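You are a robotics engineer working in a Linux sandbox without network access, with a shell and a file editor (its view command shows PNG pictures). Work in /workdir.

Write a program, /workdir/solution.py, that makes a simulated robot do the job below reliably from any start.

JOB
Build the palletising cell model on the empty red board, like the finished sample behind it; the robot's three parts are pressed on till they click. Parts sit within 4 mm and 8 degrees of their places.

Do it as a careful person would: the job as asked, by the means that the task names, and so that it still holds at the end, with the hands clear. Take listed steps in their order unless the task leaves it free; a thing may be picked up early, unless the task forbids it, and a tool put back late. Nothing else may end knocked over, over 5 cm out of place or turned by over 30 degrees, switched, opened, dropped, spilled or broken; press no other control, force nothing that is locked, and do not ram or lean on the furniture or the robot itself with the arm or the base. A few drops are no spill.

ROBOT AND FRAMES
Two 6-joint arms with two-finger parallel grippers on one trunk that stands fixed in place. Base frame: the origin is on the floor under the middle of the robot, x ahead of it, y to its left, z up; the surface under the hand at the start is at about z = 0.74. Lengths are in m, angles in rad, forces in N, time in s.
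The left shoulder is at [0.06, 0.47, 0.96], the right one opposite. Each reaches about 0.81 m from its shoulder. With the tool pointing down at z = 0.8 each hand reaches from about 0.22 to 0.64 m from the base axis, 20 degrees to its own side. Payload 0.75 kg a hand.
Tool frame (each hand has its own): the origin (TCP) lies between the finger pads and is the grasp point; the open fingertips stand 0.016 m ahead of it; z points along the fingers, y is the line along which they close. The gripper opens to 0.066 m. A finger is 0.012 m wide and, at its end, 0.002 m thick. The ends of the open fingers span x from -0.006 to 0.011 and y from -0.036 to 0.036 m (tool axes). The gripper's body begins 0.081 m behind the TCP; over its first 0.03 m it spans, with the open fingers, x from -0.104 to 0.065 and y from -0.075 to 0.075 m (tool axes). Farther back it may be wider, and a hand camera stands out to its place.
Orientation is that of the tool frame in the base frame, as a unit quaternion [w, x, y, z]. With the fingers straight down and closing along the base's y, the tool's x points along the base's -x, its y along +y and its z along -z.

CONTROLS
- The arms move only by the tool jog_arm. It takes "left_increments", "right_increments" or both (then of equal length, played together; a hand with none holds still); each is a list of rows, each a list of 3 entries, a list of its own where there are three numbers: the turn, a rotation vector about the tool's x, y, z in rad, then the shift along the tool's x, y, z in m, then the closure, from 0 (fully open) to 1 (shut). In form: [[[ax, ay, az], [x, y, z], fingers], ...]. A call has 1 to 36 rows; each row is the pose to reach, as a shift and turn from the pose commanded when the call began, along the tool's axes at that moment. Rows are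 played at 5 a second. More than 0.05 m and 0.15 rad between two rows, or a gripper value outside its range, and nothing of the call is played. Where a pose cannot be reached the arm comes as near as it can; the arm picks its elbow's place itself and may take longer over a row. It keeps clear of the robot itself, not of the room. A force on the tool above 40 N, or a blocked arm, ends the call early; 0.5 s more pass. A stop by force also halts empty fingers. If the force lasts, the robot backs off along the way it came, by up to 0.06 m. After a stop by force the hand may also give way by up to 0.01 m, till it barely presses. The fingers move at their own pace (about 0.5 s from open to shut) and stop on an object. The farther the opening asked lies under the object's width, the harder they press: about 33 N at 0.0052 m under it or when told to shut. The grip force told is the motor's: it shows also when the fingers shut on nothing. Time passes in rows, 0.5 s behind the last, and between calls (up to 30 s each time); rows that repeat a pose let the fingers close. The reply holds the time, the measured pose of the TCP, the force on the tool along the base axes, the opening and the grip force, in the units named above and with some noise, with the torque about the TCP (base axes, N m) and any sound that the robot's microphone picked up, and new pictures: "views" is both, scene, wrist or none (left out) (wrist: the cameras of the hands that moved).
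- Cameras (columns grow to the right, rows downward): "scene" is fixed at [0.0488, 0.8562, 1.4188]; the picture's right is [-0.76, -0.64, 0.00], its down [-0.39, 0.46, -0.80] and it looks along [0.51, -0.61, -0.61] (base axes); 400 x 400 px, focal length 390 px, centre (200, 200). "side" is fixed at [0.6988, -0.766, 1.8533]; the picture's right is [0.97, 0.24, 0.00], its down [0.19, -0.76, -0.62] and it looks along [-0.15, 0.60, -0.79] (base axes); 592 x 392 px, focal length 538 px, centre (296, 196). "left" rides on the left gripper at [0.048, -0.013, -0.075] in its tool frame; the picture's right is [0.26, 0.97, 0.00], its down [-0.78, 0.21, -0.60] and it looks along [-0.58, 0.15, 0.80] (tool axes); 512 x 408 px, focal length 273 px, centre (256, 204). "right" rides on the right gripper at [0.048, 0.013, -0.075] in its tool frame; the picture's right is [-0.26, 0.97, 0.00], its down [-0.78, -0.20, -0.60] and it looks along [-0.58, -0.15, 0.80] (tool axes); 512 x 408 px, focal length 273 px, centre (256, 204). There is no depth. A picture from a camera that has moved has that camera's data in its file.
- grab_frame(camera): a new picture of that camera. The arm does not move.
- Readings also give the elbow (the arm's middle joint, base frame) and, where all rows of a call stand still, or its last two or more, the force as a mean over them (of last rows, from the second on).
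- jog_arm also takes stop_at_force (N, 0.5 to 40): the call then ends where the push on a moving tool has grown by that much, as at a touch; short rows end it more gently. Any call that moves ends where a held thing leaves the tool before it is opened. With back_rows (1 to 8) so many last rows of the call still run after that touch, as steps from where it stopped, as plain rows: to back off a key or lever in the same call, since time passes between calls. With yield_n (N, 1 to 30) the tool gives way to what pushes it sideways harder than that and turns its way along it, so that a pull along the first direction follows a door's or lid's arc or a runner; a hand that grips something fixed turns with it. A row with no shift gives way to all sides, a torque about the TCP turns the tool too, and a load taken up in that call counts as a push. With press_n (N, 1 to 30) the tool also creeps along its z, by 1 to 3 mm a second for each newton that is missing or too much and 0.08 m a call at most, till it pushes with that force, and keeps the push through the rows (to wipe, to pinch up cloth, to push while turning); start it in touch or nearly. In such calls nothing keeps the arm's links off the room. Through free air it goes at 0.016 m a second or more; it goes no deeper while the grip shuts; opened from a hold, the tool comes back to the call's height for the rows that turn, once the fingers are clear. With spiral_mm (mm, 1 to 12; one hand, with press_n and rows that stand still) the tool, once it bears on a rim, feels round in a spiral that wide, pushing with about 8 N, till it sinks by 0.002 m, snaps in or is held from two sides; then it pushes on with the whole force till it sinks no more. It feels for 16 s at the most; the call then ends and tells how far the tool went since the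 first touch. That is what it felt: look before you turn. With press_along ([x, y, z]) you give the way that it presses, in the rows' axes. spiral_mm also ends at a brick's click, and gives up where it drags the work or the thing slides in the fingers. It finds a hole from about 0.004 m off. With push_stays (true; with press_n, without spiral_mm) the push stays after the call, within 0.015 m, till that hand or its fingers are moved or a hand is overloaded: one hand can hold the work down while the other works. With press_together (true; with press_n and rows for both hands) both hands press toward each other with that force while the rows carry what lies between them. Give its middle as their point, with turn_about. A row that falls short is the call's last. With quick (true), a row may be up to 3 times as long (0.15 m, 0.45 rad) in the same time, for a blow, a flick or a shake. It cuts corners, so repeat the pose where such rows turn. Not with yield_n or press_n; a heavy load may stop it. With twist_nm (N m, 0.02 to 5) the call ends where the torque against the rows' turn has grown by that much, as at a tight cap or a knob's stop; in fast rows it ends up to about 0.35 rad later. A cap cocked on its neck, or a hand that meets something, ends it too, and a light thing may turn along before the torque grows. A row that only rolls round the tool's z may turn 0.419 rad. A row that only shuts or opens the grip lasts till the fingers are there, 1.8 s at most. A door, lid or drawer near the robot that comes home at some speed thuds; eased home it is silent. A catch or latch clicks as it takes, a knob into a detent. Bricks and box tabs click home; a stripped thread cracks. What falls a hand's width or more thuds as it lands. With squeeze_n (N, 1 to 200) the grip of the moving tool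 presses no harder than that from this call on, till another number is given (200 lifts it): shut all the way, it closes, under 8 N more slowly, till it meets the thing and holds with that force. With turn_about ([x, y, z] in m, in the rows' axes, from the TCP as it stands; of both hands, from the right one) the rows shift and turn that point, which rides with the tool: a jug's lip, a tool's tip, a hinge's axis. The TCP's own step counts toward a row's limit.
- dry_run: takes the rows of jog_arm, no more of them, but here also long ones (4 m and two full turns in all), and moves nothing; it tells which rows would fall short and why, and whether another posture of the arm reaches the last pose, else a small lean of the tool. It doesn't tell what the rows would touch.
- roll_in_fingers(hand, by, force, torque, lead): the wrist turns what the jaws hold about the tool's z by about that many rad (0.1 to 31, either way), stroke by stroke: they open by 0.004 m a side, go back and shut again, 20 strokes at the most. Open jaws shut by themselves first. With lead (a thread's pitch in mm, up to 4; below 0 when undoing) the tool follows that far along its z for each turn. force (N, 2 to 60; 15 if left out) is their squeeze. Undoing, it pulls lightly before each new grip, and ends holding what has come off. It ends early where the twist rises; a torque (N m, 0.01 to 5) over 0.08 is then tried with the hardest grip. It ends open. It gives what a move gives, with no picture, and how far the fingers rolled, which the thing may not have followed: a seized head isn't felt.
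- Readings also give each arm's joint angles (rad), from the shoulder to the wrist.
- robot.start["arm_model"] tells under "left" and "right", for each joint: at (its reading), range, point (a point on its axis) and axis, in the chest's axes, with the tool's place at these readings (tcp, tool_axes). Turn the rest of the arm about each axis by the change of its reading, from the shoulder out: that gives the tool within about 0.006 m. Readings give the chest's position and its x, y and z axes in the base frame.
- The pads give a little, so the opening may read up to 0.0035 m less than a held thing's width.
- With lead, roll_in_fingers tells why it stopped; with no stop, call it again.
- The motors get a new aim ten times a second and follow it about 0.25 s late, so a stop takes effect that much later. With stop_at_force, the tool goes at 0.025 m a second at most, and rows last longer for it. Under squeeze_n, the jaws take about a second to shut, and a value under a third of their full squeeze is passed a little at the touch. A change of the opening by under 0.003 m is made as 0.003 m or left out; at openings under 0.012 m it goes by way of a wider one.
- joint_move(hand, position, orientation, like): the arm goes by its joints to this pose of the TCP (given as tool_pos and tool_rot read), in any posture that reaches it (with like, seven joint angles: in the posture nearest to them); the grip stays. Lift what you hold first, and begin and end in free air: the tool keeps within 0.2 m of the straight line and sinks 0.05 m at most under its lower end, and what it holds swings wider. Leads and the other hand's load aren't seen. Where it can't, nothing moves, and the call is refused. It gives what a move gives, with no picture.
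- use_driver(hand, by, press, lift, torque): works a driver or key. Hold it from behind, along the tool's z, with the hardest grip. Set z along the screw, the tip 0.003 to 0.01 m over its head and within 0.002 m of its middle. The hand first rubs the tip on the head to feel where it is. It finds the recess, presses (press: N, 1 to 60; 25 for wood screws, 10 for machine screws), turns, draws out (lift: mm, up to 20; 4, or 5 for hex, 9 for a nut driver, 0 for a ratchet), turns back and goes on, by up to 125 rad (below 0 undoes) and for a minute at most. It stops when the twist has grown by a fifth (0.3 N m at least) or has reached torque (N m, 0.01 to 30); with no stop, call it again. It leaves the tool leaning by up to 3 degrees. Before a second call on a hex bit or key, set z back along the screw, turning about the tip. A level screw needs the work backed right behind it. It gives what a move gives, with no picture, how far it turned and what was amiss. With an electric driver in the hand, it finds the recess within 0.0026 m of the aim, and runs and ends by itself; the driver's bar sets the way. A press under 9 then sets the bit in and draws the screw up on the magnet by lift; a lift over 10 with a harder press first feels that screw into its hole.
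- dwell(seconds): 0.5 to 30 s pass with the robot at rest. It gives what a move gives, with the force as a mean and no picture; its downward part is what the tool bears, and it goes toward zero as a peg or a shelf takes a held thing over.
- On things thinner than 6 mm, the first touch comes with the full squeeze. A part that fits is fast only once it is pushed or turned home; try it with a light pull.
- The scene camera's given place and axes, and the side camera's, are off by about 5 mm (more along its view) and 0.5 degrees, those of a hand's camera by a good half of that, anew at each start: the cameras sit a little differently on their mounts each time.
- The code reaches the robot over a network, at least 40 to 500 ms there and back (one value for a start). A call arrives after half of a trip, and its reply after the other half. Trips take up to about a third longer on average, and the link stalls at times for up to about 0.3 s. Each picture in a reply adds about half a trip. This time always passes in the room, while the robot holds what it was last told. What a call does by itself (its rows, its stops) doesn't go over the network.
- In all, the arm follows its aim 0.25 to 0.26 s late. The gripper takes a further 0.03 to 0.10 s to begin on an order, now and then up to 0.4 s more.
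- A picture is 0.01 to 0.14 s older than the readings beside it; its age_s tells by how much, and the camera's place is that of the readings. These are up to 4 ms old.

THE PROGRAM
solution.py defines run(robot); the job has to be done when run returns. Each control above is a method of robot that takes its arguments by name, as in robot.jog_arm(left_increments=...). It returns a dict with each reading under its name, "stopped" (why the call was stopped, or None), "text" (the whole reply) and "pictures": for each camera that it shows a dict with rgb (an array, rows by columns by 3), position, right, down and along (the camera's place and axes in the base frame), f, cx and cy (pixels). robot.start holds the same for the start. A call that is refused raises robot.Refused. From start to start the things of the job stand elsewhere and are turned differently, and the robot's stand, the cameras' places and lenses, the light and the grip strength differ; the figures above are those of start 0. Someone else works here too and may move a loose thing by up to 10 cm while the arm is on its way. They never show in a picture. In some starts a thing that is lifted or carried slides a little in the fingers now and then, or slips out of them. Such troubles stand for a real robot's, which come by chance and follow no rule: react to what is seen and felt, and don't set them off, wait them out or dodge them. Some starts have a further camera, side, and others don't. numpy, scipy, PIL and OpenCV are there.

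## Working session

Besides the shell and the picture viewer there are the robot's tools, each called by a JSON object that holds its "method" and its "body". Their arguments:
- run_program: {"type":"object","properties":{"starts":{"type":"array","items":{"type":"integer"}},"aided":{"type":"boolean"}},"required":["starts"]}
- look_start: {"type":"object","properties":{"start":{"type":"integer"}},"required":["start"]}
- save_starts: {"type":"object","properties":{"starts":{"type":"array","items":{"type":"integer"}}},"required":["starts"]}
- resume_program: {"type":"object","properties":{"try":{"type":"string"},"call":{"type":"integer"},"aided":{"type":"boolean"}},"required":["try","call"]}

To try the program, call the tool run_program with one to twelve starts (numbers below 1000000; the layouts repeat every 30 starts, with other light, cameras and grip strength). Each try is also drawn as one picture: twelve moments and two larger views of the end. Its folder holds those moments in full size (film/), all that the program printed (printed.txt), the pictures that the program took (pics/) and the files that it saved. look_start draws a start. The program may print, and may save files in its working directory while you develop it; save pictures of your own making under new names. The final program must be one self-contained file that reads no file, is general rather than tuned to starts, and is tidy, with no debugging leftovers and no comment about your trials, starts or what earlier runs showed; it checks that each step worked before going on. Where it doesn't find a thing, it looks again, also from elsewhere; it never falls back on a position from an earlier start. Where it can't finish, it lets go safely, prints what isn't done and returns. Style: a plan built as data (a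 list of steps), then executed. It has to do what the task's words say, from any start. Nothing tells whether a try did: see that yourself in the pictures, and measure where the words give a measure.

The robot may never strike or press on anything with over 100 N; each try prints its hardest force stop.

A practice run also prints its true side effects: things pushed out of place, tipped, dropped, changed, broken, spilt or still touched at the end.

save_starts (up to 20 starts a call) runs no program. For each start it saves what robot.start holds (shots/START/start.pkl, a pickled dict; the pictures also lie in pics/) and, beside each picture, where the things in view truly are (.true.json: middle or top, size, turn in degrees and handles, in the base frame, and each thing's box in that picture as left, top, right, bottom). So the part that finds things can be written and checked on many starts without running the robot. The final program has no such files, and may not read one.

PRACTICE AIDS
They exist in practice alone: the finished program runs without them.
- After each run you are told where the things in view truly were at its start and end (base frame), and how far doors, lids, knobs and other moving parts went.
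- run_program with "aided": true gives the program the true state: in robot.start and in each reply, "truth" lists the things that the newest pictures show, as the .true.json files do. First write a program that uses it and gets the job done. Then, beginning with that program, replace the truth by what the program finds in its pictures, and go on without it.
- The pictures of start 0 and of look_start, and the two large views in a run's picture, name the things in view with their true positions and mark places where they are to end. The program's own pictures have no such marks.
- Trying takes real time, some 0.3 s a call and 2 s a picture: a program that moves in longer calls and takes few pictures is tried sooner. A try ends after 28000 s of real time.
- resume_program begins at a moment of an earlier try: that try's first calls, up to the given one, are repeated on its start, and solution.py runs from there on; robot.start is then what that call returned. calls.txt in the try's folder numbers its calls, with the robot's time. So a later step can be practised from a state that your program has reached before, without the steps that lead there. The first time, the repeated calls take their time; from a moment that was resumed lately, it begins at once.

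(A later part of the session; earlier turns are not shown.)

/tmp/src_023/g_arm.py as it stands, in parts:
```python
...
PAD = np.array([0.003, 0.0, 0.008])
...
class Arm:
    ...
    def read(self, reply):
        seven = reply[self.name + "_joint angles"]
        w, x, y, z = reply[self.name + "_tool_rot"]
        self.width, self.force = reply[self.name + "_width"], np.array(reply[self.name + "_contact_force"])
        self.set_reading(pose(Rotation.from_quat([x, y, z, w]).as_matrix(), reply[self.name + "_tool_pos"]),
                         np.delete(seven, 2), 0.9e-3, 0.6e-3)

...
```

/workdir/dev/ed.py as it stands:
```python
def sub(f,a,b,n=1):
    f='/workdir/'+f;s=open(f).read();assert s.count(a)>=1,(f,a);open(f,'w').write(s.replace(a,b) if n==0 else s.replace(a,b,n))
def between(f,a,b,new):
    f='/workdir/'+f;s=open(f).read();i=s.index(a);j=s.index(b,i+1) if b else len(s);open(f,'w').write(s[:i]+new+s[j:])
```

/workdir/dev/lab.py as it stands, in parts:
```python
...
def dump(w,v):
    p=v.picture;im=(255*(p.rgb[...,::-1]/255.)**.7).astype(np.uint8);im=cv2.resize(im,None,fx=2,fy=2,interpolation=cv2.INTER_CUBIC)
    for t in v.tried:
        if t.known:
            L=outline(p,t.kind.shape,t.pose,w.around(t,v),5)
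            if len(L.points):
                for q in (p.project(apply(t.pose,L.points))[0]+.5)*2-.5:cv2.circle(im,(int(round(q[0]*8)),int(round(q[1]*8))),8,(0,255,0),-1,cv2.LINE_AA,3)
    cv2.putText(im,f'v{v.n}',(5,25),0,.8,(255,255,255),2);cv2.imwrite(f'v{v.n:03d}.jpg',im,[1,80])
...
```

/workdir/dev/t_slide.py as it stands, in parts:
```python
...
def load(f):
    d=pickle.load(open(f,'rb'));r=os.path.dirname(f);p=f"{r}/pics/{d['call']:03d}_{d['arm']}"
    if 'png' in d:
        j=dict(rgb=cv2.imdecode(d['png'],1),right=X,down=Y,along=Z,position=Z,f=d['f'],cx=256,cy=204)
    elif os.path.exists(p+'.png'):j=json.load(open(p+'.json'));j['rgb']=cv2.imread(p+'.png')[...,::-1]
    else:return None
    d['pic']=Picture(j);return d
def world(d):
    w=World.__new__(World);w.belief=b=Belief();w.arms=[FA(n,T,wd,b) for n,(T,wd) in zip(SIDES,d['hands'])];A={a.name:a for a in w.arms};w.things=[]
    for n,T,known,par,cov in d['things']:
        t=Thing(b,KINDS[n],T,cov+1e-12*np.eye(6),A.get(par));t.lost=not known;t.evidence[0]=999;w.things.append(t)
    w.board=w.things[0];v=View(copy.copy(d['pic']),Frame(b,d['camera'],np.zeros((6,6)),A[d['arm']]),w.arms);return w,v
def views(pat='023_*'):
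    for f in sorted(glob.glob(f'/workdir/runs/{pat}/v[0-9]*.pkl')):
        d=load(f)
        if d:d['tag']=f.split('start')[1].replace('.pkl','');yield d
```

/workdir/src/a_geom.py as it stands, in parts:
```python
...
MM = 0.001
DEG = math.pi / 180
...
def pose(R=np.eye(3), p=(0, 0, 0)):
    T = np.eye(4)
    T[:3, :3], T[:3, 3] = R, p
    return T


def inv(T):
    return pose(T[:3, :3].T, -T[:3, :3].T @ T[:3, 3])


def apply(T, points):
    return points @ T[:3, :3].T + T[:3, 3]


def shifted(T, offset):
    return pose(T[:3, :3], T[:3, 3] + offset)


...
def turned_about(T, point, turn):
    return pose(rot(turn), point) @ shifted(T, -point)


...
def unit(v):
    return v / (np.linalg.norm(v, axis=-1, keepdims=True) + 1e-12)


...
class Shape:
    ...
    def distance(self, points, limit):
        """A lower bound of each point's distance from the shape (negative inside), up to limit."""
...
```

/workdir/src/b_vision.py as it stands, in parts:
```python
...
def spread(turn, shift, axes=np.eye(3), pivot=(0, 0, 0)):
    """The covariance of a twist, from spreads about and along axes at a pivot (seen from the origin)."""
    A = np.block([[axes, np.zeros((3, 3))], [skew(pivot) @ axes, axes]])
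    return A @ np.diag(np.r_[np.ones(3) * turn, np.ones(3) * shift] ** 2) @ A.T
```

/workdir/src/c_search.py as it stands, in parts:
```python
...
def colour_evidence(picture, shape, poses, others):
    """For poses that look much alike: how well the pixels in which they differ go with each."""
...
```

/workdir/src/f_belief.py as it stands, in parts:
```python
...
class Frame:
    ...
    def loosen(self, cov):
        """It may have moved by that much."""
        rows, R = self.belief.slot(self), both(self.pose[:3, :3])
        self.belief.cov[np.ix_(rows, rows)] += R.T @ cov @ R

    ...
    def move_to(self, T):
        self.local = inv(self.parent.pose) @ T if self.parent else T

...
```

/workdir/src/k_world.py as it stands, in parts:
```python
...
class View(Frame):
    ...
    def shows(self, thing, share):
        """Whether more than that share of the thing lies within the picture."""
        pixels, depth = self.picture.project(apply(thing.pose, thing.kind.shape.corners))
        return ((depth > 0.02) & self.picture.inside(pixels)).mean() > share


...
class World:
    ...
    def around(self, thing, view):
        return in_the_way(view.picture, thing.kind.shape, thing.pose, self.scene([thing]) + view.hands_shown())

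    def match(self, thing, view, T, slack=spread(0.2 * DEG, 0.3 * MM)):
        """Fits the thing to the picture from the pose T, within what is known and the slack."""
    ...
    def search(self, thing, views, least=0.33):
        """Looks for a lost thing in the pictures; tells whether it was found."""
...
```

```bash
cd /workdir; export OMP_NUM_THREADS=1 OPENBLAS_NUM_THREADS=1; python - <<'E'
exec(open('/workdir/dev/ed.py').read())
between('src/k_world.py','    def slides(self):','    @property\n    def known','''    def freedom(self):
        """The axes (the last is the normal) and the pivot of the plane in which it slides: the pads' or the level."""
        if self.held:
            return self.parent.pose[:3, [2, 0, 1]], apply(self.parent.pose, PAD)
        return np.eye(3), self.middle

    def leeway(self, turn, shift):
        axes, pivot = self.freedom()
        return spread([0, 0, turn], [shift, shift, 0], axes, pivot - self.pose[:3, 3])

    def disturb(self, turn, shift):
        """It may have slid: by about that much, and now and then by far more."""
        self.loosen(self.leeway(turn, shift))
        self.disturbed = True

    def slid(self, far):
        """Poses to which it may have slid, and the slack round each. Between the pads it may have sagged a long way."""
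        (axes, pivot), T = self.freedom(), self.pose
        a, b, normal = axes.T
        turn, shift = (8 * DEG, 5 * MM) if self.held else (min(6 * DEG, 8 * MM / self.kind.shape.radius), 6 * MM)
        slides = [(0, 0 * Z), (1, 0 * Z), (-1, 0 * Z), (0, a), (0, -a), (0, b), (0, -b)]
        if self.held:
            down = unit(normal[2] * normal - Z)
            slides += [(turns, down * shifts) for turns in (0, 2, -2, 4, -4)[:5 if far else 1] for shifts in (0, 2, 4, 6, 8)
                       if turns or shifts]
        poses = [shifted(turned_about(T, pivot, turns * turn * normal), shift * way) for turns, way in slides]
        if self.held:
            pads = apply(self.parent.pose, PAD + np.outer([-0.01, 0, 0.008], Z))
            poses = poses[:7] + [U for U in poses[7:] if self.kind.shape.distance(apply(inv(U), pads), 0.01).min() < 0.004]
        return poses, self.leeway(turn, shift) + spread(0.3 * DEG, 0.3 * MM)

''')
E
cat > /tmp/t.py <<'E'
exec(open('/workdir/dev/t_slide.py').read())
np.set_printoptions(precision=1)
def merit(m):return m.count*(m.share-.5)
k=0;res=[]
for d in views():
    if not any(x[3] for x in d['things']):continue
    k+=1
    if k%2!=int(sys.argv[1]):continue
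    w,v=world(d);t=next(t for t in w.things if t.held)
    if v.shows(w.board,.1):
        pass
    m0=w.match(t,v,t.pose)
    if m0.count<15:continue
    true=m0.pose;row=[]
    for s in (0,8,17,30):
        n=t.parent.pose[:3,1];down=unit(n[2]*n-Z);t.move_to(shifted(true,-down*s*MM) if s else t.pose)
        m=w.match(t,v,t.pose);P,slack=t.slid(m.share<.7 and m.count>60)
        ms=sorted([w.match(t,v,T,slack) for T in P],key=lambda m:-merit(m))[:4]
        c=colour_evidence(v.picture,t.kind.shape,[m.pose]+[x.pose for x in ms],w.around(t,v))
        row.append((s,m.share,m.count,[(merit(x)-merit(m),cc-c[0],x.share,x.count,np.abs(apply(x.pose,t.kind.shape.middle)-apply(true,t.kind.shape.middle)).max()*1000,math.degrees(math.acos(min(1,x.pose[:3,2]@true[:3,2])))) for x,cc in zip(ms,c[1:])]))
    res.append((d['tag'],t.kind.name,t.parent.name==d['arm'],row))
pickle.dump(res,open(f'/tmp/sl{sys.argv[1]}.pkl','wb'))
E
time (python /tmp/t.py 0 & python /tmp/t.py 1; wait); cat > /tmp/u.py <<'E'
import pickle
R=sorted(pickle.load(open('/tmp/sl0.pkl','rb'))+pickle.load(open('/tmp/sl1.pkl','rb')),key=lambda r:r[1:3])
for tag,n,own,row in R:
    if n in('post','beacon') or row[0][1]<.75:
        print(tag,n[:4],'own' if own else 'obs',f'{row[0][1]:.2f} n{row[0][2]:.0f}',' | '.join('%d: %+.0f c%+.0f %.2f e%.0f/%.0f'%(s,*[x[0][i] for i in(0,1,2,4,5)]) for s,_,_,x in row))
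E
python /tmp/u.py
```

```text
68/v083 base own 0.08 n304 0: +88 c-498 0.27 e31/1 | 8: +82 c-635 0.24 e28/29 | 17: +103 c-665 0.24 e27/29 | 30: +95 c-345 0.16 e16/4
68/v108 base own 0.67 n310 0: +12 c-2 0.73 e0/0 | 8: -3 c+4 0.71 e0/0 | 17: -4 c+8 0.72 e0/0 | 30: +247 c+6436 0.71 e0/0
68/v135 base own 0.17 n269 0: +37 c-370 0.21 e28/22 | 8: +57 c+374 0.30 e22/21 | 17: +58 c+730 0.25 e22/15 | 30: +58 c+2208 0.18 e11/16
68/v158 base own 0.69 n281 0: +1 c-6 0.69 e0/0 | 8: -1 c+11 0.69 e0/0 | 17: +143 c+1756 0.69 e0/0 | 30: +219 c+4551 0.69 e0/0
69/v097 base own 0.19 n320 0: +29 c-75 0.07 e29/16 | 8: +53 c-564 0.10 e31/19 | 17: +50 c+439 0.23 e6/42 | 30: +44 c+1144 0.23 e7/42
68/v098 base own 0.74 n252 0: +16 c+58 0.75 e0/2 | 8: +109 c+1056 0.75 e0/2 | 17: +114 c+2851 0.75 e0/2 | 30: +243 c+6518 0.75 e0/2
68/v127 base own 0.16 n319 0: +81 c-864 0.32 e36/6 | 8: +69 c-1229 0.26 e39/13 | 17: +77 c-1324 0.23 e34/36 | 30: +46 c+2333 0.25 e18/39
68/v150 base own 0.74 n267 0: +0 c+2 0.74 e0/0 | 8: +7 c-1 0.74 e0/0 | 17: +154 c+2009 0.74 e0/0 | 30: +121 c+3702 0.74 e0/0
68/v156 base own 0.68 n288 0: +5 c-22 0.70 e0/0 | 8: -1 c+13 0.70 e0/0 | 17: +157 c+2867 0.70 e0/0 | 30: +231 c+6953 0.70 e0/0
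77/v094 beac obs 0.03 n86 0: +16 c+98 0.07 e12/11 | 8: +28 c+736 0.21 e33/50 | 17: +26 c+909 0.21 e27/51 | 30: +16 c-10 0.08 e36/2
75/v089 beac obs 0.06 n124 0: +19 c-127 0.11 e16/33 | 8: +17 c-220 0.07 e14/33 | 17: +12 c+106 0.04 e10/33 | 30: +9 c+14 0.08 e31/34
78/v118 beac obs 0.07 n86 0: +35 c+798 0.45 e29/13 | 8: +23 c+260 0.19 e23/5 | 17: +41 c+822 0.48 e29/10 | 30: +29 c+105 0.26 e17/15
64/v115 beac own 0.85 n78 0: -0 c+0 0.85 e0/0 | 8: +6 c-28 0.87 e0/0 | 17: +21 c-55 0.87 e0/0 | 30: +24 c-814 0.85 e0/0
64/v132 beac own 0.84 n81 0: +0 c+1 0.84 e0/0 | 8: +7 c-6 0.83 e0/0 | 17: +15 c-11 0.84 e0/0 | 30: +19 c-39 0.83 e0/0
64/v122 beac own 0.79 n79 0: +0 c+0 0.79 e0/0 | 8: +6 c-17 0.80 e0/0 | 17: +12 c+71 0.79 e0/0 | 30: +16 c-322 0.79 e0/0
68/v197 beac own 0.15 n77 0: +22 c+108 0.29 e10/16 | 8: +31 c+107 0.29 e10/16 | 17: +46 c+25 0.24 e12/18 | 30: +64 c-451 0.28 e15/18
61/v096 cabi obs 0.06 n192 0: +25 c-130 0.13 e11/20 | 8: +23 c+14 0.14 e18/17 | 17: +23 c-358 0.18 e22/22 | 30: +44 c-172 0.17 e40/26
61/v147 cabi obs 0.19 n65 0: +8 c+419 0.17 e42/7 | 8: -0 c+1 0.17 e8/0 | 17: +7 c+271 0.18 e12/25 | 30: -4 c-8 0.21 e33/2
67/v134 cabi obs 0.14 n226 0: +46 c-91 0.17 e35/37 | 8: +41 c-531 0.21 e44/37 | 17: +12 c+88 0.24 e30/3 | 30: +12 c-251 0.13 e18/35
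61/v124 cabi obs 0.23 n177 0: +18 c-28 0.31 e5/3 | 8: -0 c-29 0.28 e4/2 | 17: +5 c+10 0.40 e22/5 | 30: +1 c+5 0.37 e29/3
61/v146 cabi obs 0.23 n82 0: +9 c+90 0.36 e21/34 | 8: +2 c-7 0.30 e9/7 | 17: +9 c+109 0.27 e8/7 | 30: +13 c+248 0.37 e24/40
77/v105 cabi obs 0.32 n93 0: +11 c+77 0.42 e34/10 | 8: +9 c-34 0.41 e24/27 | 17: +8 c+159 0.42 e34/13 | 30: +5 c-101 0.36 e35/6
61/v105 cabi own 0.26 n266 0: +73 c+4793 0.57 e31/20 | 8: +39 c+4827 0.49 e41/22 | 17: +69 c+6010 0.49 e46/5 | 30: +0 c+0 0.00 e30/0
61/v144 cabi own 0.25 n307 0: +105 c+1027 0.68 e39/2 | 8: +112 c+839 0.67 e39/1 | 17: +107 c+844 0.68 e39/3 | 30: +87 c+4238 0.51 e28/31
68/v204 cabi own 0.14 n229 0: +52 c+1529 0.23 e47/7 | 8: +66 c-1239 0.40 e22/49 | 17: +80 c-1383 0.41 e20/49 | 30: +51 c-3070 0.50 e23/44
61/v104 cabi own 0.30 n271 0: +68 c+5645 0.59 e47/18 | 8: +47 c-545 0.54 e17/13 | 17: +86 c+192 0.55 e17/13 | 30: +2 c+247 0.51 e9/8
64/v150 cabi own 0.19 n208 0: +38 c-2029 0.32 e12/18 | 8: +43 c-2430 0.32 e13/19 | 17: +34 c-1269 0.32 e18/3 | 30: +58 c-175 0.32 e18/3
68/v216 fenc obs 0.07 n287 0: +22 c+191 0.09 e18/30 | 8: +16 c+363 0.07 e18/32 | 17: +16 c-140 0.10 e15/30 | 30: +2 c+296 0.19 e16/10
69/v139 fenc obs 0.07 n206 0: +30 c-1055 0.22 e37/43 | 8: +41 c-697 0.29 e21/42 | 17: +43 c+63 0.27 e30/47 | 30: +44 c+95 0.30 e31/46
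73/v146 fenc obs 0.13 n151 0: +58 c+1234 0.51 e35/11 | 8: +33 c+583 0.37 e26/11 | 17: +59 c+1061 0.50 e34/11 | 30: +27 c+163 0.32 e9/11
75/v105 fenc obs 0.01 n110 0: +7 c+56 0.01 e19/29 | 8: +7 c+25 0.01 e4/9 | 17: +8 c+28 0.01 e8/13 | 30: +7 c+86 0.02 e9/1
77/v112 fenc obs 0.02 n135 0: +6 c-1 0.01 e18/32 | 8: +9 c+39 0.08 e13/3 | 17: +8 c-42 0.01 e13/0 | 30: +2 c-29 0.02 e10/2
78/v132 fenc obs 0.02 n133 0: +1 c+12 0.02 e2/1 | 8: +5 c+18 0.03 e4/0 | 17: +10 c+97 0.03 e4/1 | 30: +7 c+364 0.02 e8/1
78/v154 fenc obs 0.11 n216 0: +21 c-721 0.07 e23/35 | 8: +34 c-73 0.07 e34/33 | 17: +41 c-25 0.10 e34/38 | 30: +20 c-53 0.19 e28/16
61/v164 fenc obs 0.02 n228 0: +42 c+585 0.06 e32/21 | 8: +50 c+355 0.05 e34/22 | 17: +43 c+267 0.03 e42/49 | 30: +28 c-26 0.03 e49/32
75/v109 fenc obs 0.07 n264 0: +19 c-42 0.04 e24/35 | 8: +32 c+49 0.06 e26/35 | 17: +15 c+376 0.06 e37/33 | 30: +21 c+137 0.07 e47/33
61/v177 fenc own 0.10 n168 0: +65 c+212 0.49 e11/33 | 8: +90 c+969 0.63 e16/42 | 17: +96 c+1110 0.71 e22/47 | 30: +102 c+1350 0.68 e17/47
67/v156 fenc own 0.13 n160 0: +62 c+2075 0.53 e27/11 | 8: +77 c+1903 0.56 e29/9 | 17: +94 c+2201 0.71 e41/50 | 30: +134 c+3292 0.71 e45/59
69/v131 fenc own 0.47 n140 0: +44 c+572 0.77 e18/2 | 8: +35 c+354 0.75 e16/1 | 17: +19 c+20 0.77 e20/2 | 30: +65 c+700 0.83 e21/5
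75/v121 fenc own 0.21 n104 0: +52 c+605 0.79 e30/27 | 8: +61 c+699 0.94 e27/32 | 17: +67 c+911 0.87 e26/32 | 30: +68 c+1052 0.94 e30/34
67/v149 fenc own 0.15 n124 0: +25 c-490 0.34 e22/16 | 8: +33 c-816 0.33 e29/27 | 17: +28 c-1233 0.32 e32/30 | 30: +36 c-1959 0.35 e35/24
68/v211 fenc own 0.21 n156 0: +13 c+481 0.24 e21/23 | 8: -3 c+219 0.23 e17/35 | 17: +33 c+1395 0.25 e19/26 | 30: +30 c+1972 0.23 e22/34
69/v120 fenc own 0.06 n127 0: +0 c+13 0.06 e3/1 | 8: +10 c+49 0.07 e7/8 | 17: +20 c+195 0.06 e6/12 | 30: +24 c+474 0.06 e0/0
69/v137 fenc own 0.60 n139 0: +33 c+60 0.82 e8/14 | 8: +8 c+18 0.82 e8/13 | 17: +33 c+82 0.81 e8/14 | 30: +89 c+1299 0.82 e8/14
75/v122 fenc own 0.09 n89 0: +90 c+1467 0.91 e25/50 | 8: +99 c+1644 0.92 e25/52 | 17: +101 c+1783 0.92 e25/52 | 30: +112 c+1467 0.91 e25/55
77/v128 fenc own 0.26 n148 0: +66 c+800 0.76 e26/40 | 8: +58 c+673 0.69 e30/32 | 17: +84 c+956 0.79 e37/33 | 30: +94 c+2078 0.71 e21/31
78/v133 fenc own 0.04 n156 0: +16 c+853 0.07 e27/36 | 8: +3 c+164 0.04 e6/16 | 17: +12 c+313 0.08 e11/13 | 30: +16 c+1321 0.05 e11/1
78/v176 fore obs 0.14 n223 0: +35 c+445 0.22 e41/44 | 8: +22 c+327 0.20 e35/44 | 17: +5 c-69 0.20 e19/0 | 30: +20 c+478 0.27 e30/32
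70/v142 fore obs 0.19 n164 0: +22 c+722 0.31 e9/23 | 8: +15 c+666 0.31 e6/24 | 17: +13 c+727 0.30 e8/24 | 30: +28 c+1031 0.30 e5/24
75/v138 fore obs 0.20 n167 0: +20 c-702 0.25 e22/1 | 8: +33 c-113 0.37 e30/2 | 17: +38 c+179 0.31 e18/2 | 30: +40 c+115 0.39 e17/0
78/v177 fore obs 0.18 n161 0: +19 c+135 0.18 e50/41 | 8: +25 c-26 0.24 e23/15 | 17: +30 c+51 0.20 e36/28 | 30: +22 c-20 0.23 e37/39
61/v200 fore own 0.25 n232 0: +7 c-23 0.28 e16/20 | 8: +35 c+238 0.28 e14/10 | 17: +45 c+269 0.24 e15/20 | 30: +58 c+636 0.33 e10/24
61/v197 fore own 0.07 n327 0: +50 c+1012 0.18 e9/3 | 8: +55 c+640 0.22 e11/4 | 17: +3 c+798 0.22 e14/6 | 30: +64 c+1643 0.22 e21/4
77/v146 fore own 0.10 n263 0: +38 c+669 0.20 e18/23 | 8: +32 c+440 0.27 e7/28 | 17: +39 c+1157 0.19 e37/24 | 30: +61 c-791 0.42 e59/35
78/v174 fore own 0.10 n248 0: +49 c+713 0.25 e26/1 | 8: +60 c+949 0.24 e25/1 | 17: +41 c+452 0.26 e54/34 | 30: +41 c-145 0.37 e43/8
69/v059 pall own 0.04 n162 0: +26 c+62 0.11 e43/47 | 8: +25 c+606 0.09 e43/41 | 17: +30 c+229 0.11 e42/37 | 30: +25 c+130 0.08 e24/9
61/v060 pall own 0.05 n224 0: +40 c-2900 0.11 e17/27 | 8: +40 c-3320 0.12 e23/24 | 17: +28 c+247 0.13 e8/40 | 30: +30 c-3737 0.15 e14/40
69/v065 pall own 0.00 n162 0: +127 c-3 0.98 e30/1 | 8: +93 c-2 0.98 e28/1 | 17: +131 c-14 0.98 e29/1 | 30: +124 c-2119 0.99 e33/1
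77/v064 pall own 0.03 n219 0: +43 c+3125 0.10 e14/25 | 8: +40 c-1201 0.10 e9/36 | 17: +37 c-1192 0.12 e12/49 | 30: +72 c+812 0.13 e23/28
67/v080 post obs 0.01 n60 0: +30 c+22 0.00 e17/32 | 8: +30 c+1 0.00 e6/17 | 17: +6 c-13 0.01 e17/7 | 30: +5 c-7 0.01 e30/7
68/v052 post obs 0.04 n93 0: +21 c+223 0.28 e20/27 | 8: +37 c+120 0.41 e24/27 | 17: +33 c+134 0.39 e24/28 | 30: +33 c+73 0.43 e35/28
69/v053 post obs 0.07 n102 0: +39 c+9 0.21 e23/34 | 8: +41 c-44 0.30 e26/42 | 17: +33 c+76 0.01 e21/30 | 30: +35 c-81 0.41 e16/45
72/v055 post obs 0.90 n65 0: +4 c+29 0.98 e10/2 | 8: -0 c+0 0.98 e8/0 | 17: +0 c-1 0.98 e8/0 | 30: +10 c+73 0.98 e8/0
73/v070 post obs 0.31 n32 0: +5 c+95 0.43 e4/13 | 8: +8 c+55 0.55 e8/13 | 17: +6 c+135 0.49 e30/12 | 30: +4 c+120 0.55 e30/16
73/v065 post obs 0.09 n73 0: +26 c+202 0.11 e19/31 | 8: +21 c+96 0.13 e15/20 | 17: +20 c+102 0.09 e18/25 | 30: +23 c+146 0.09 e26/42
73/v074 post obs 0.14 n52 0: +7 c-68 0.26 e13/17 | 8: +4 c-140 0.00 e9/8 | 17: +5 c-108 0.00 e17/8 | 30: +4 c-73 0.00 e30/8
61/v050 post own 0.23 n38 0: +11 c+346 0.59 e16/17 | 8: +4 c+150 0.66 e16/17 | 17: +9 c-546 0.65 e6/7 | 30: +9 c-9 0.57 e42/13
69/v035 post own 0.01 n21 0: +3 c-3 0.19 e2/12 | 8: +4 c-3 0.15 e10/12 | 17: +7 c-3 0.18 e13/12 | 30: +7 c-352 0.29 e19/20
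70/v033 post own 0.00 n23 0: +5 c+230 0.04 e8/15 | 8: +10 c+406 0.09 e3/2 | 17: +8 c+706 0.05 e14/0 | 30: +14 c+499 0.18 e12/8
73/v037 post own 0.54 n22 0: +3 c+116 0.70 e8/14 | 8: +11 c+256 0.73 e7/13 | 17: +18 c+805 0.74 e7/13 | 30: +29 c+865 0.74 e8/13
75/v050 post own 0.44 n40 0: +11 c-413 0.66 e7/8 | 8: +13 c-454 0.66 e7/8 | 17: +25 c-129 0.68 e7/8 | 30: +19 c-483 0.68 e7/8
77/v035 post own 0.19 n30 0: +5 c+102 0.17 e9/8 | 8: +8 c-26 0.34 e35/28 | 17: +6 c+1 0.25 e14/0 | 30: +9 c+2 0.24 e13/0
64/v053 post own 0.76 n56 0: +4 c-45 0.81 e1/2 | 8: +1 c+60 0.82 e1/2 | 17: +17 c+608 0.82 e1/2 | 30: +15 c+950 0.81 e1/2
68/v039 post own 0.41 n44 0: +7 c+147 0.60 e4/5 | 8: +3 c+98 0.73 e11/14 | 17: +8 c+509 0.72 e13/17 | 30: +4 c+437 0.60 e4/5
68/v053 post own 0.20 n50 0: +14 c+869 0.47 e16/23 | 8: +15 c+217 0.38 e4/7 | 17: +17 c+148 0.37 e4/7 | 30: +18 c+657 0.45 e26/29
69/v032 post own 0.02 n38 0: +10 c+0 0.25 e3/12 | 8: +11 c+0 0.24 e9/11 | 17: +15 c+0 0.26 e3/12 | 30: -1 c+2 0.26 e9/12
69/v041 post own 0.17 n50 0: +19 c+74 0.56 e6/10 | 8: +25 c+245 0.74 e14/23 | 17: +18 c+73 0.52 e6/10 | 30: +14 c+108 0.49 e3/7
69/v054 post own 0.52 n36 0: +3 c-10 0.60 e2/2 | 8: +9 c-0 0.57 e2/2 | 17: +10 c-3 0.58 e2/2 | 30: +12 c-42 0.58 e2/2
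78/v030 post own 0.14 n26 0: +5 c+0 0.35 e5/4 | 8: -0 c+0 0.28 e3/4 | 17: +2 c+0 0.25 e3/3 | 30: +6 c+0 0.27 e3/3
75/v133 uppe obs 0.13 n103 0: +10 c-26 0.28 e44/11 | 8: +7 c+123 0.17 e11/17 | 17: +7 c-115 0.20 e16/34 | 30: +8 c-58 0.23 e21/1
61/v191 uppe obs 0.22 n246 0: +36 c+252 0.36 e6/12 | 8: +30 c-151 0.31 e6/9 | 17: +26 c-470 0.34 e12/18 | 30: +7 c-782 0.31 e11/1
69/v151 uppe obs 0.13 n118 0: +13 c+993 0.24 e44/38 | 8: +8 c-2 0.17 e8/18 | 17: +9 c-14 0.17 e13/14 | 30: +3 c+3 0.23 e31/3
73/v153 uppe obs 0.33 n235 0: +21 c+114 0.38 e21/2 | 8: +20 c-100 0.38 e8/8 | 17: +15 c-77 0.38 e10/8 | 30: +35 c-192 0.38 e12/8
61/v193 uppe own 0.27 n298 0: +51 c-392 0.38 e47/3 | 8: +59 c-143 0.38 e7/13 | 17: +51 c-99 0.33 e9/16 | 30: +30 c-14 0.34 e31/3
77/v139 uppe own 0.20 n279 0: +59 c+103 0.34 e46/0 | 8: +51 c+6 0.32 e38/1 | 17: +37 c-143 0.33 e14/9 | 30: +24 c+53 0.36 e34/5
70/v011 whee own 0.18 n121 0: +36 c-249 0.48 e16/4 | 8: +39 c-329 0.48 e16/4 | 17: +45 c+450 0.48 e16/4 | 30: +47 c+1559 0.44 e14/4
75/v012 whee own 0.06 n113 0: +38 c+487 0.38 e17/1 | 8: +39 c+665 0.39 e17/1 | 17: +45 c+589 0.40 e17/1 | 30: +35 c+444 0.39 e17/1
77/v018 whee own 0.08 n87 0: +41 c+6022 0.57 e41/30 | 8: +46 c+3994 0.62 e42/31 | 17: +39 c+5595 0.63 e42/31 | 30: +15 c+759 0.18 e15/4
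77/v076 whee own 0.14 n124 0: +73 c-423 0.77 e48/2 | 8: +76 c+69 0.77 e48/2 | 17: +82 c+972 0.77 e48/2 | 30: +73 c+1791 0.67 e47/16
78/v018 whee own 0.21 n86 0: -1 c+31 0.20 e0/14 | 8: +33 c+1469 0.41 e44/59 | 17: +43 c+2046 0.79 e56/1 | 30: +15 c-540 0.32 e37/2
78/v097 whee own 0.05 n111 0: +84 c+1841 0.86 e51/8 | 8: +86 c+1113 0.87 e51/8 | 17: +87 c+1442 0.84 e51/8 | 30: +30 c+3464 0.26 e25/38
61/v013 whee own 0.12 n124 0: +59 c-721 0.61 e46/1 | 8: +63 c-922 0.63 e46/1 | 17: +69 c-1253 0.64 e45/1 | 30: +33 c-743 0.20 e20/4
64/v018 whee own 0.04 n90 0: +15 c+1556 0.12 e13/26 | 8: +63 c+3492 0.88 e53/37 | 17: +62 c+4328 0.88 e54/37 | 30: +15 c+4468 0.11 e13/25
70/v018 whee own 0.03 n90 0: +48 c+5395 0.62 e40/43 | 8: +55 c+3625 0.94 e54/1 | 17: +51 c+4846 0.89 e55/41 | 30: +9 c+3915 0.03 e11/20
75/v017 whee own 0.04 n97 0: +82 c+7554 0.97 e51/10 | 8: +76 c+4473 0.97 e51/10 | 17: +66 c+6630 0.97 e51/10 | 30: +26 c+6462 0.34 e31/24
77/v024 whee own 0.73 n95 0: +10 c+38 0.83 e0/9 | 8: +60 c+1904 0.82 e0/9 | 17: +72 c+4407 0.82 e0/9 | 30: +67 c+4390 0.82 e0/9
77/v077 whee own 0.25 n126 0: +69 c-182 0.82 e18/1 | 8: +73 c-326 0.82 e17/0 | 17: +73 c-616 0.81 e18/3 | 30: +96 c+388 0.90 e17/0
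real	6m12.095s
user	11m49.546s
sys	0m3.634s
```

```bash
cd /workdir; for r in 68 69 75 ; do echo == $r; grep -E " base (True|False)" runs/023_start$r/log.txt | head -6 | sed -E 's/^\[[^]]*\] +//; s/n([0-9]+) \[[^]]*\]/n\1/' | tr '\n' ';'; echo; done; for r in 61 64 67 68 69 70 72 73 75 77 78; do echo -n "$r: "; grep -E " cabinet (True|False)" runs/023_start$r/log.txt | head -7 | sed -E 's/.*\[([^]]*)\]$/\1/' | tr '\n' ';'; echo; done
```

```text
== 68
search base True [0.69] base@[ 553.  -454.1  763.5] 8;v75 r base True 0.92 n211 [-120.7  -66.1 -116.5];v76 r base True 0.79 n229 [-120.7  -66.1 -116.5];v77 r base True 0.77 n296 [-120.7  -66.1 -116.5];v78 r base True 0.73/0.73 n299 [-120.7  -66.1 -116.5];v79 r base True 0.78 n300 [-120.7  -66.1 -116.5];
== 69
search base True [0.74] base@[ 506.4 -196.3  763.6] 8;v90 r base True 0.91 n268 [-43.6 -45.8 -49.1];v91 r base True 0.89 n328 [-43.6 -45.8 -49.1];v92 r base True 0.84/0.84 n327 [-43.6 -45.8 -49.1];v93 r base True 0.72 n332 [-43.6 -45.8 -49.1];v94 l base True 0.81/0.81 n211 [-43.6 -45.8 -49.1];
== 75
search base True [0.69] base@[ 525.7 -465.   763.5] 8;v78 r base True 0.75 n277 [-178.4 -176.5 -162.8];v79 r base True 0.86 n216 [-178.4 -176.5 -162.8];v80 r base True 0.83 n295 [-178.4 -176.5 -162.8];v81 r base True 0.76/0.77 n314 [-178.4 -176.5 -162.8];v82 r base True 0.67/0.68 n314 [-178.4 -176.5 -162.8];
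61: [24 51s c15 w103] search cabinet True [0.84] cabinet@[425.1 298.9 783.1] 8;-104.6;-104.6;-104.6;-104.6;-104.6;-104.6;
64: [26 58s c17 w104] search cabinet True [0.85] cabinet@[452.1 337.3 783. ] 8;-60.7;-60.7;-60.7;-60.7;-60.7;-60.7;
67: [25 55s c15 w79] search cabinet True [0.87] cabinet@[651.1 185.6 783. ] 8;-45.9;-45.9;-45.9;-45.9;-45.9;-45.9;
68: [24 46s c14 w54] search cabinet True [0, 0.85] cabinet@[435.9 327.9 783.1] 8;-56.6;-56.6;-56.6;-56.6;-56.6;-56.6;
69: [26 61s c18 w116] search cabinet True [0.87] cabinet@[388.5 648.4 783. ] 8;-48.2;-48.2;-48.2;-48.2;-48.2;-48.2;
70: [24 49s c17 w113] search cabinet True [0.88] cabinet@[442.9 396.7 783.1] 8;-40.4;-40.4;-40.4;-40.4;-40.4;-40.4;
72: [26 50s c20 w120] search cabinet True [0.86] cabinet@[295.5 208.7 783. ] 8;-30.9;-30.9;-30.9;-30.9;-30.9;-30.9;
73: [24 55s c20 w123] search cabinet True [0.09, 0.09, 0, 0.05, 0.84] cabinet@[689.3 272.4 782.9] 8;-28.;-28.;-28.;-28.;-28.;-28.;
75: [24 52s c16 w112] search cabinet True [0.9] cabinet@[454.1 473.1 783.1] 8;-0.2;[443 965s c82 w1028]   search cabinet False [0, 0.23]  92;-13.8;-454.7;-454.7;-454.7;
77: [24 48s c15 w106] search cabinet True [0.8] cabinet@[600.  126.3 783. ] 8;-40.3;-40.3;-40.3;-40.3;-40.3;-40.3;
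78: [26 52s c17 w114] search cabinet True [0.87] cabinet@[546.3 416.9 783.1] 8;-45.2;-45.2;-45.2;-45.2;-45.2;-45.2;
```

```bash
cd /workdir; grep -c "out of reach" runs/023_*/log.txt | tr '\n' ' ' | sed 's#runs/023_start##g; s#/log.txt##g'; echo; for r in 67 68 69 70 72 73 75 77 78; do grep -E " board False" runs/023_start$r/log.txt | awk -v r=$r '{printf "%s:%s,%s ", r, $9,$10}'; done; echo; python - <<'E'
import re,glob,collections
D=collections.defaultdict(list)
for f in glob.glob('/workdir/runs/023_*/log.txt'):
    w=None
    for l in open(f):
        m=re.search(r'> (pick|hand_over) (.*?)@.* w(\d+) c',l)
        if m:w=(m[2],int(m[3]))
        m=re.search(r'take width (\S+)',l)
        if m and w:D[w].append(float(m[1]));w=None
import numpy as np
for k in sorted(D):print(k,len(D[k]),np.percentile(D[k],[0,10,50,100]).round(1),end='; ')
E
```

```text
61:1 64:208 67:0 68:7 69:0 70:0 72:0 73:0 75:0 77:0 78:0 
75:0.39,n740 78:0.55,n546 
('base', 40) 15 [39.  39.2 39.6 40. ]; ('beacon', 12) 3 [10.3 10.3 10.5 10.6]; ('beacon', 15) 11 [13.6 13.7 13.8 14.1]; ('cabinet', 32) 13 [31.  31.  31.1 31.3]; ('cabinet', 50) 2 [49.  49.  49.  49.1]; ('fence', 7) 1 [5.8 5.8 5.8 5.8]; ('fence', 9) 38 [7.6 7.7 7.9 8.2]; ('forearm', 14) 2 [13.9 13.9 14.  14.1]; ('forearm', 15) 5 [14.9 14.9 14.9 15.1]; ('forearm', 29) 7 [28.9 29.  29.  29. ]; ('pallet', 56) 11 [55.  55.1 55.2 55.4]; ('post', 10) 35 [7.  8.4 8.6 8.7]; ('upper arm', 20) 8 [19.  19.1 19.2 19.4]; ('upper arm', 23) 2 [22.7 22.7 22.8 22.8]; ('upper arm', 38) 8 [36.7 36.7 36.7 36.9]; ('wheel', 41) 55 [38.9 39.  39.3 39.5]; 
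```

```bash
cd /workdir; grep -h "out of reach" runs/023_start6[18]/log.txt | sed 's/TEXT jog_arm//; s/out of reach, approached as far as the arm can//' | cut -c1-170; grep -n -B3 -A3 "board False" runs/023_start75/log.txt | cut -c1-120
```

```text
[782 1930s c199 w2349]   ['right hand : row 5 (row 5: joint 2 at its end (1 is at the shoulder); short by 0.008 m and 0.017 rad)']
[814 1684s c194 w1902]   ['right hand : row 6 (row 6: the arm is stretched; short by 0.016 m and 0.035 rad)']
[822 1698s c197 w1926]   ['right hand : row 1 (row 1: the arm is stretched; short by 0.012 m and 0.087 rad)']
[869 1800s c211 w2017]   ['right hand : row 1 (row 1: joint 6 at its end (1 is at the shoulder); short by 0.005 m and 0.017 rad)']
[870 1800s c211 w2018]   ['right hand : row 1 (row 1: joint 6 at its end (1 is at the shoulder); short by 0.02 m and 0.052 rad)']
[871 1806s c211 w2022]   ['right hand : row 27 (row 27: the arm is stretched; short by 0.011 m and 0.035 rad)']
[873 1809s c211 w2023]   ['right hand : row 1 (row 1: the arm is stretched; short by 0.021 m and 0.07 rad)']
[885 1830s c214 w2047]   ['right hand : row 1 (row 1: the arm is stretched; short by 0.01 m and 0.035 rad)']
95-[128 260s c33 w323]  v29 l post True 0.97 n41 [-0.2 -0.1  0.   0.2 -0.5  0.6] 
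96-[130 265s c33 w330]  v30 l board True 0.88 n452 [-0.1 -0.1 -0.   0.  -0.   0.3] 
97-[130 265s c33 w330]  v30 l post True 0.52/0.87 n40 [ 0.8  1.4  0.2  0.9 -0.4 -8.2] 
98:[134 278s c34 w344]  v31 r board False 0.39 n740 [0. 0. 0. 0. 0. 0.] 
99-[134 278s c34 w344]  v31 r rod rack True 0.66 n71 [ 0.9 -0.2  0.2 -0.4  5.8  8.1] 
100-[134 278s c34 w344]  v31 r post True 0.94 n104 [-1.  -1.1 -0.3  0.2  2.5  6.6] 
101-[137 282s c34 w349]  v32 r board True 0.92 n750 [ 0.3 -0.2  0.2 -0.2 -2.8 -2.3] 
```

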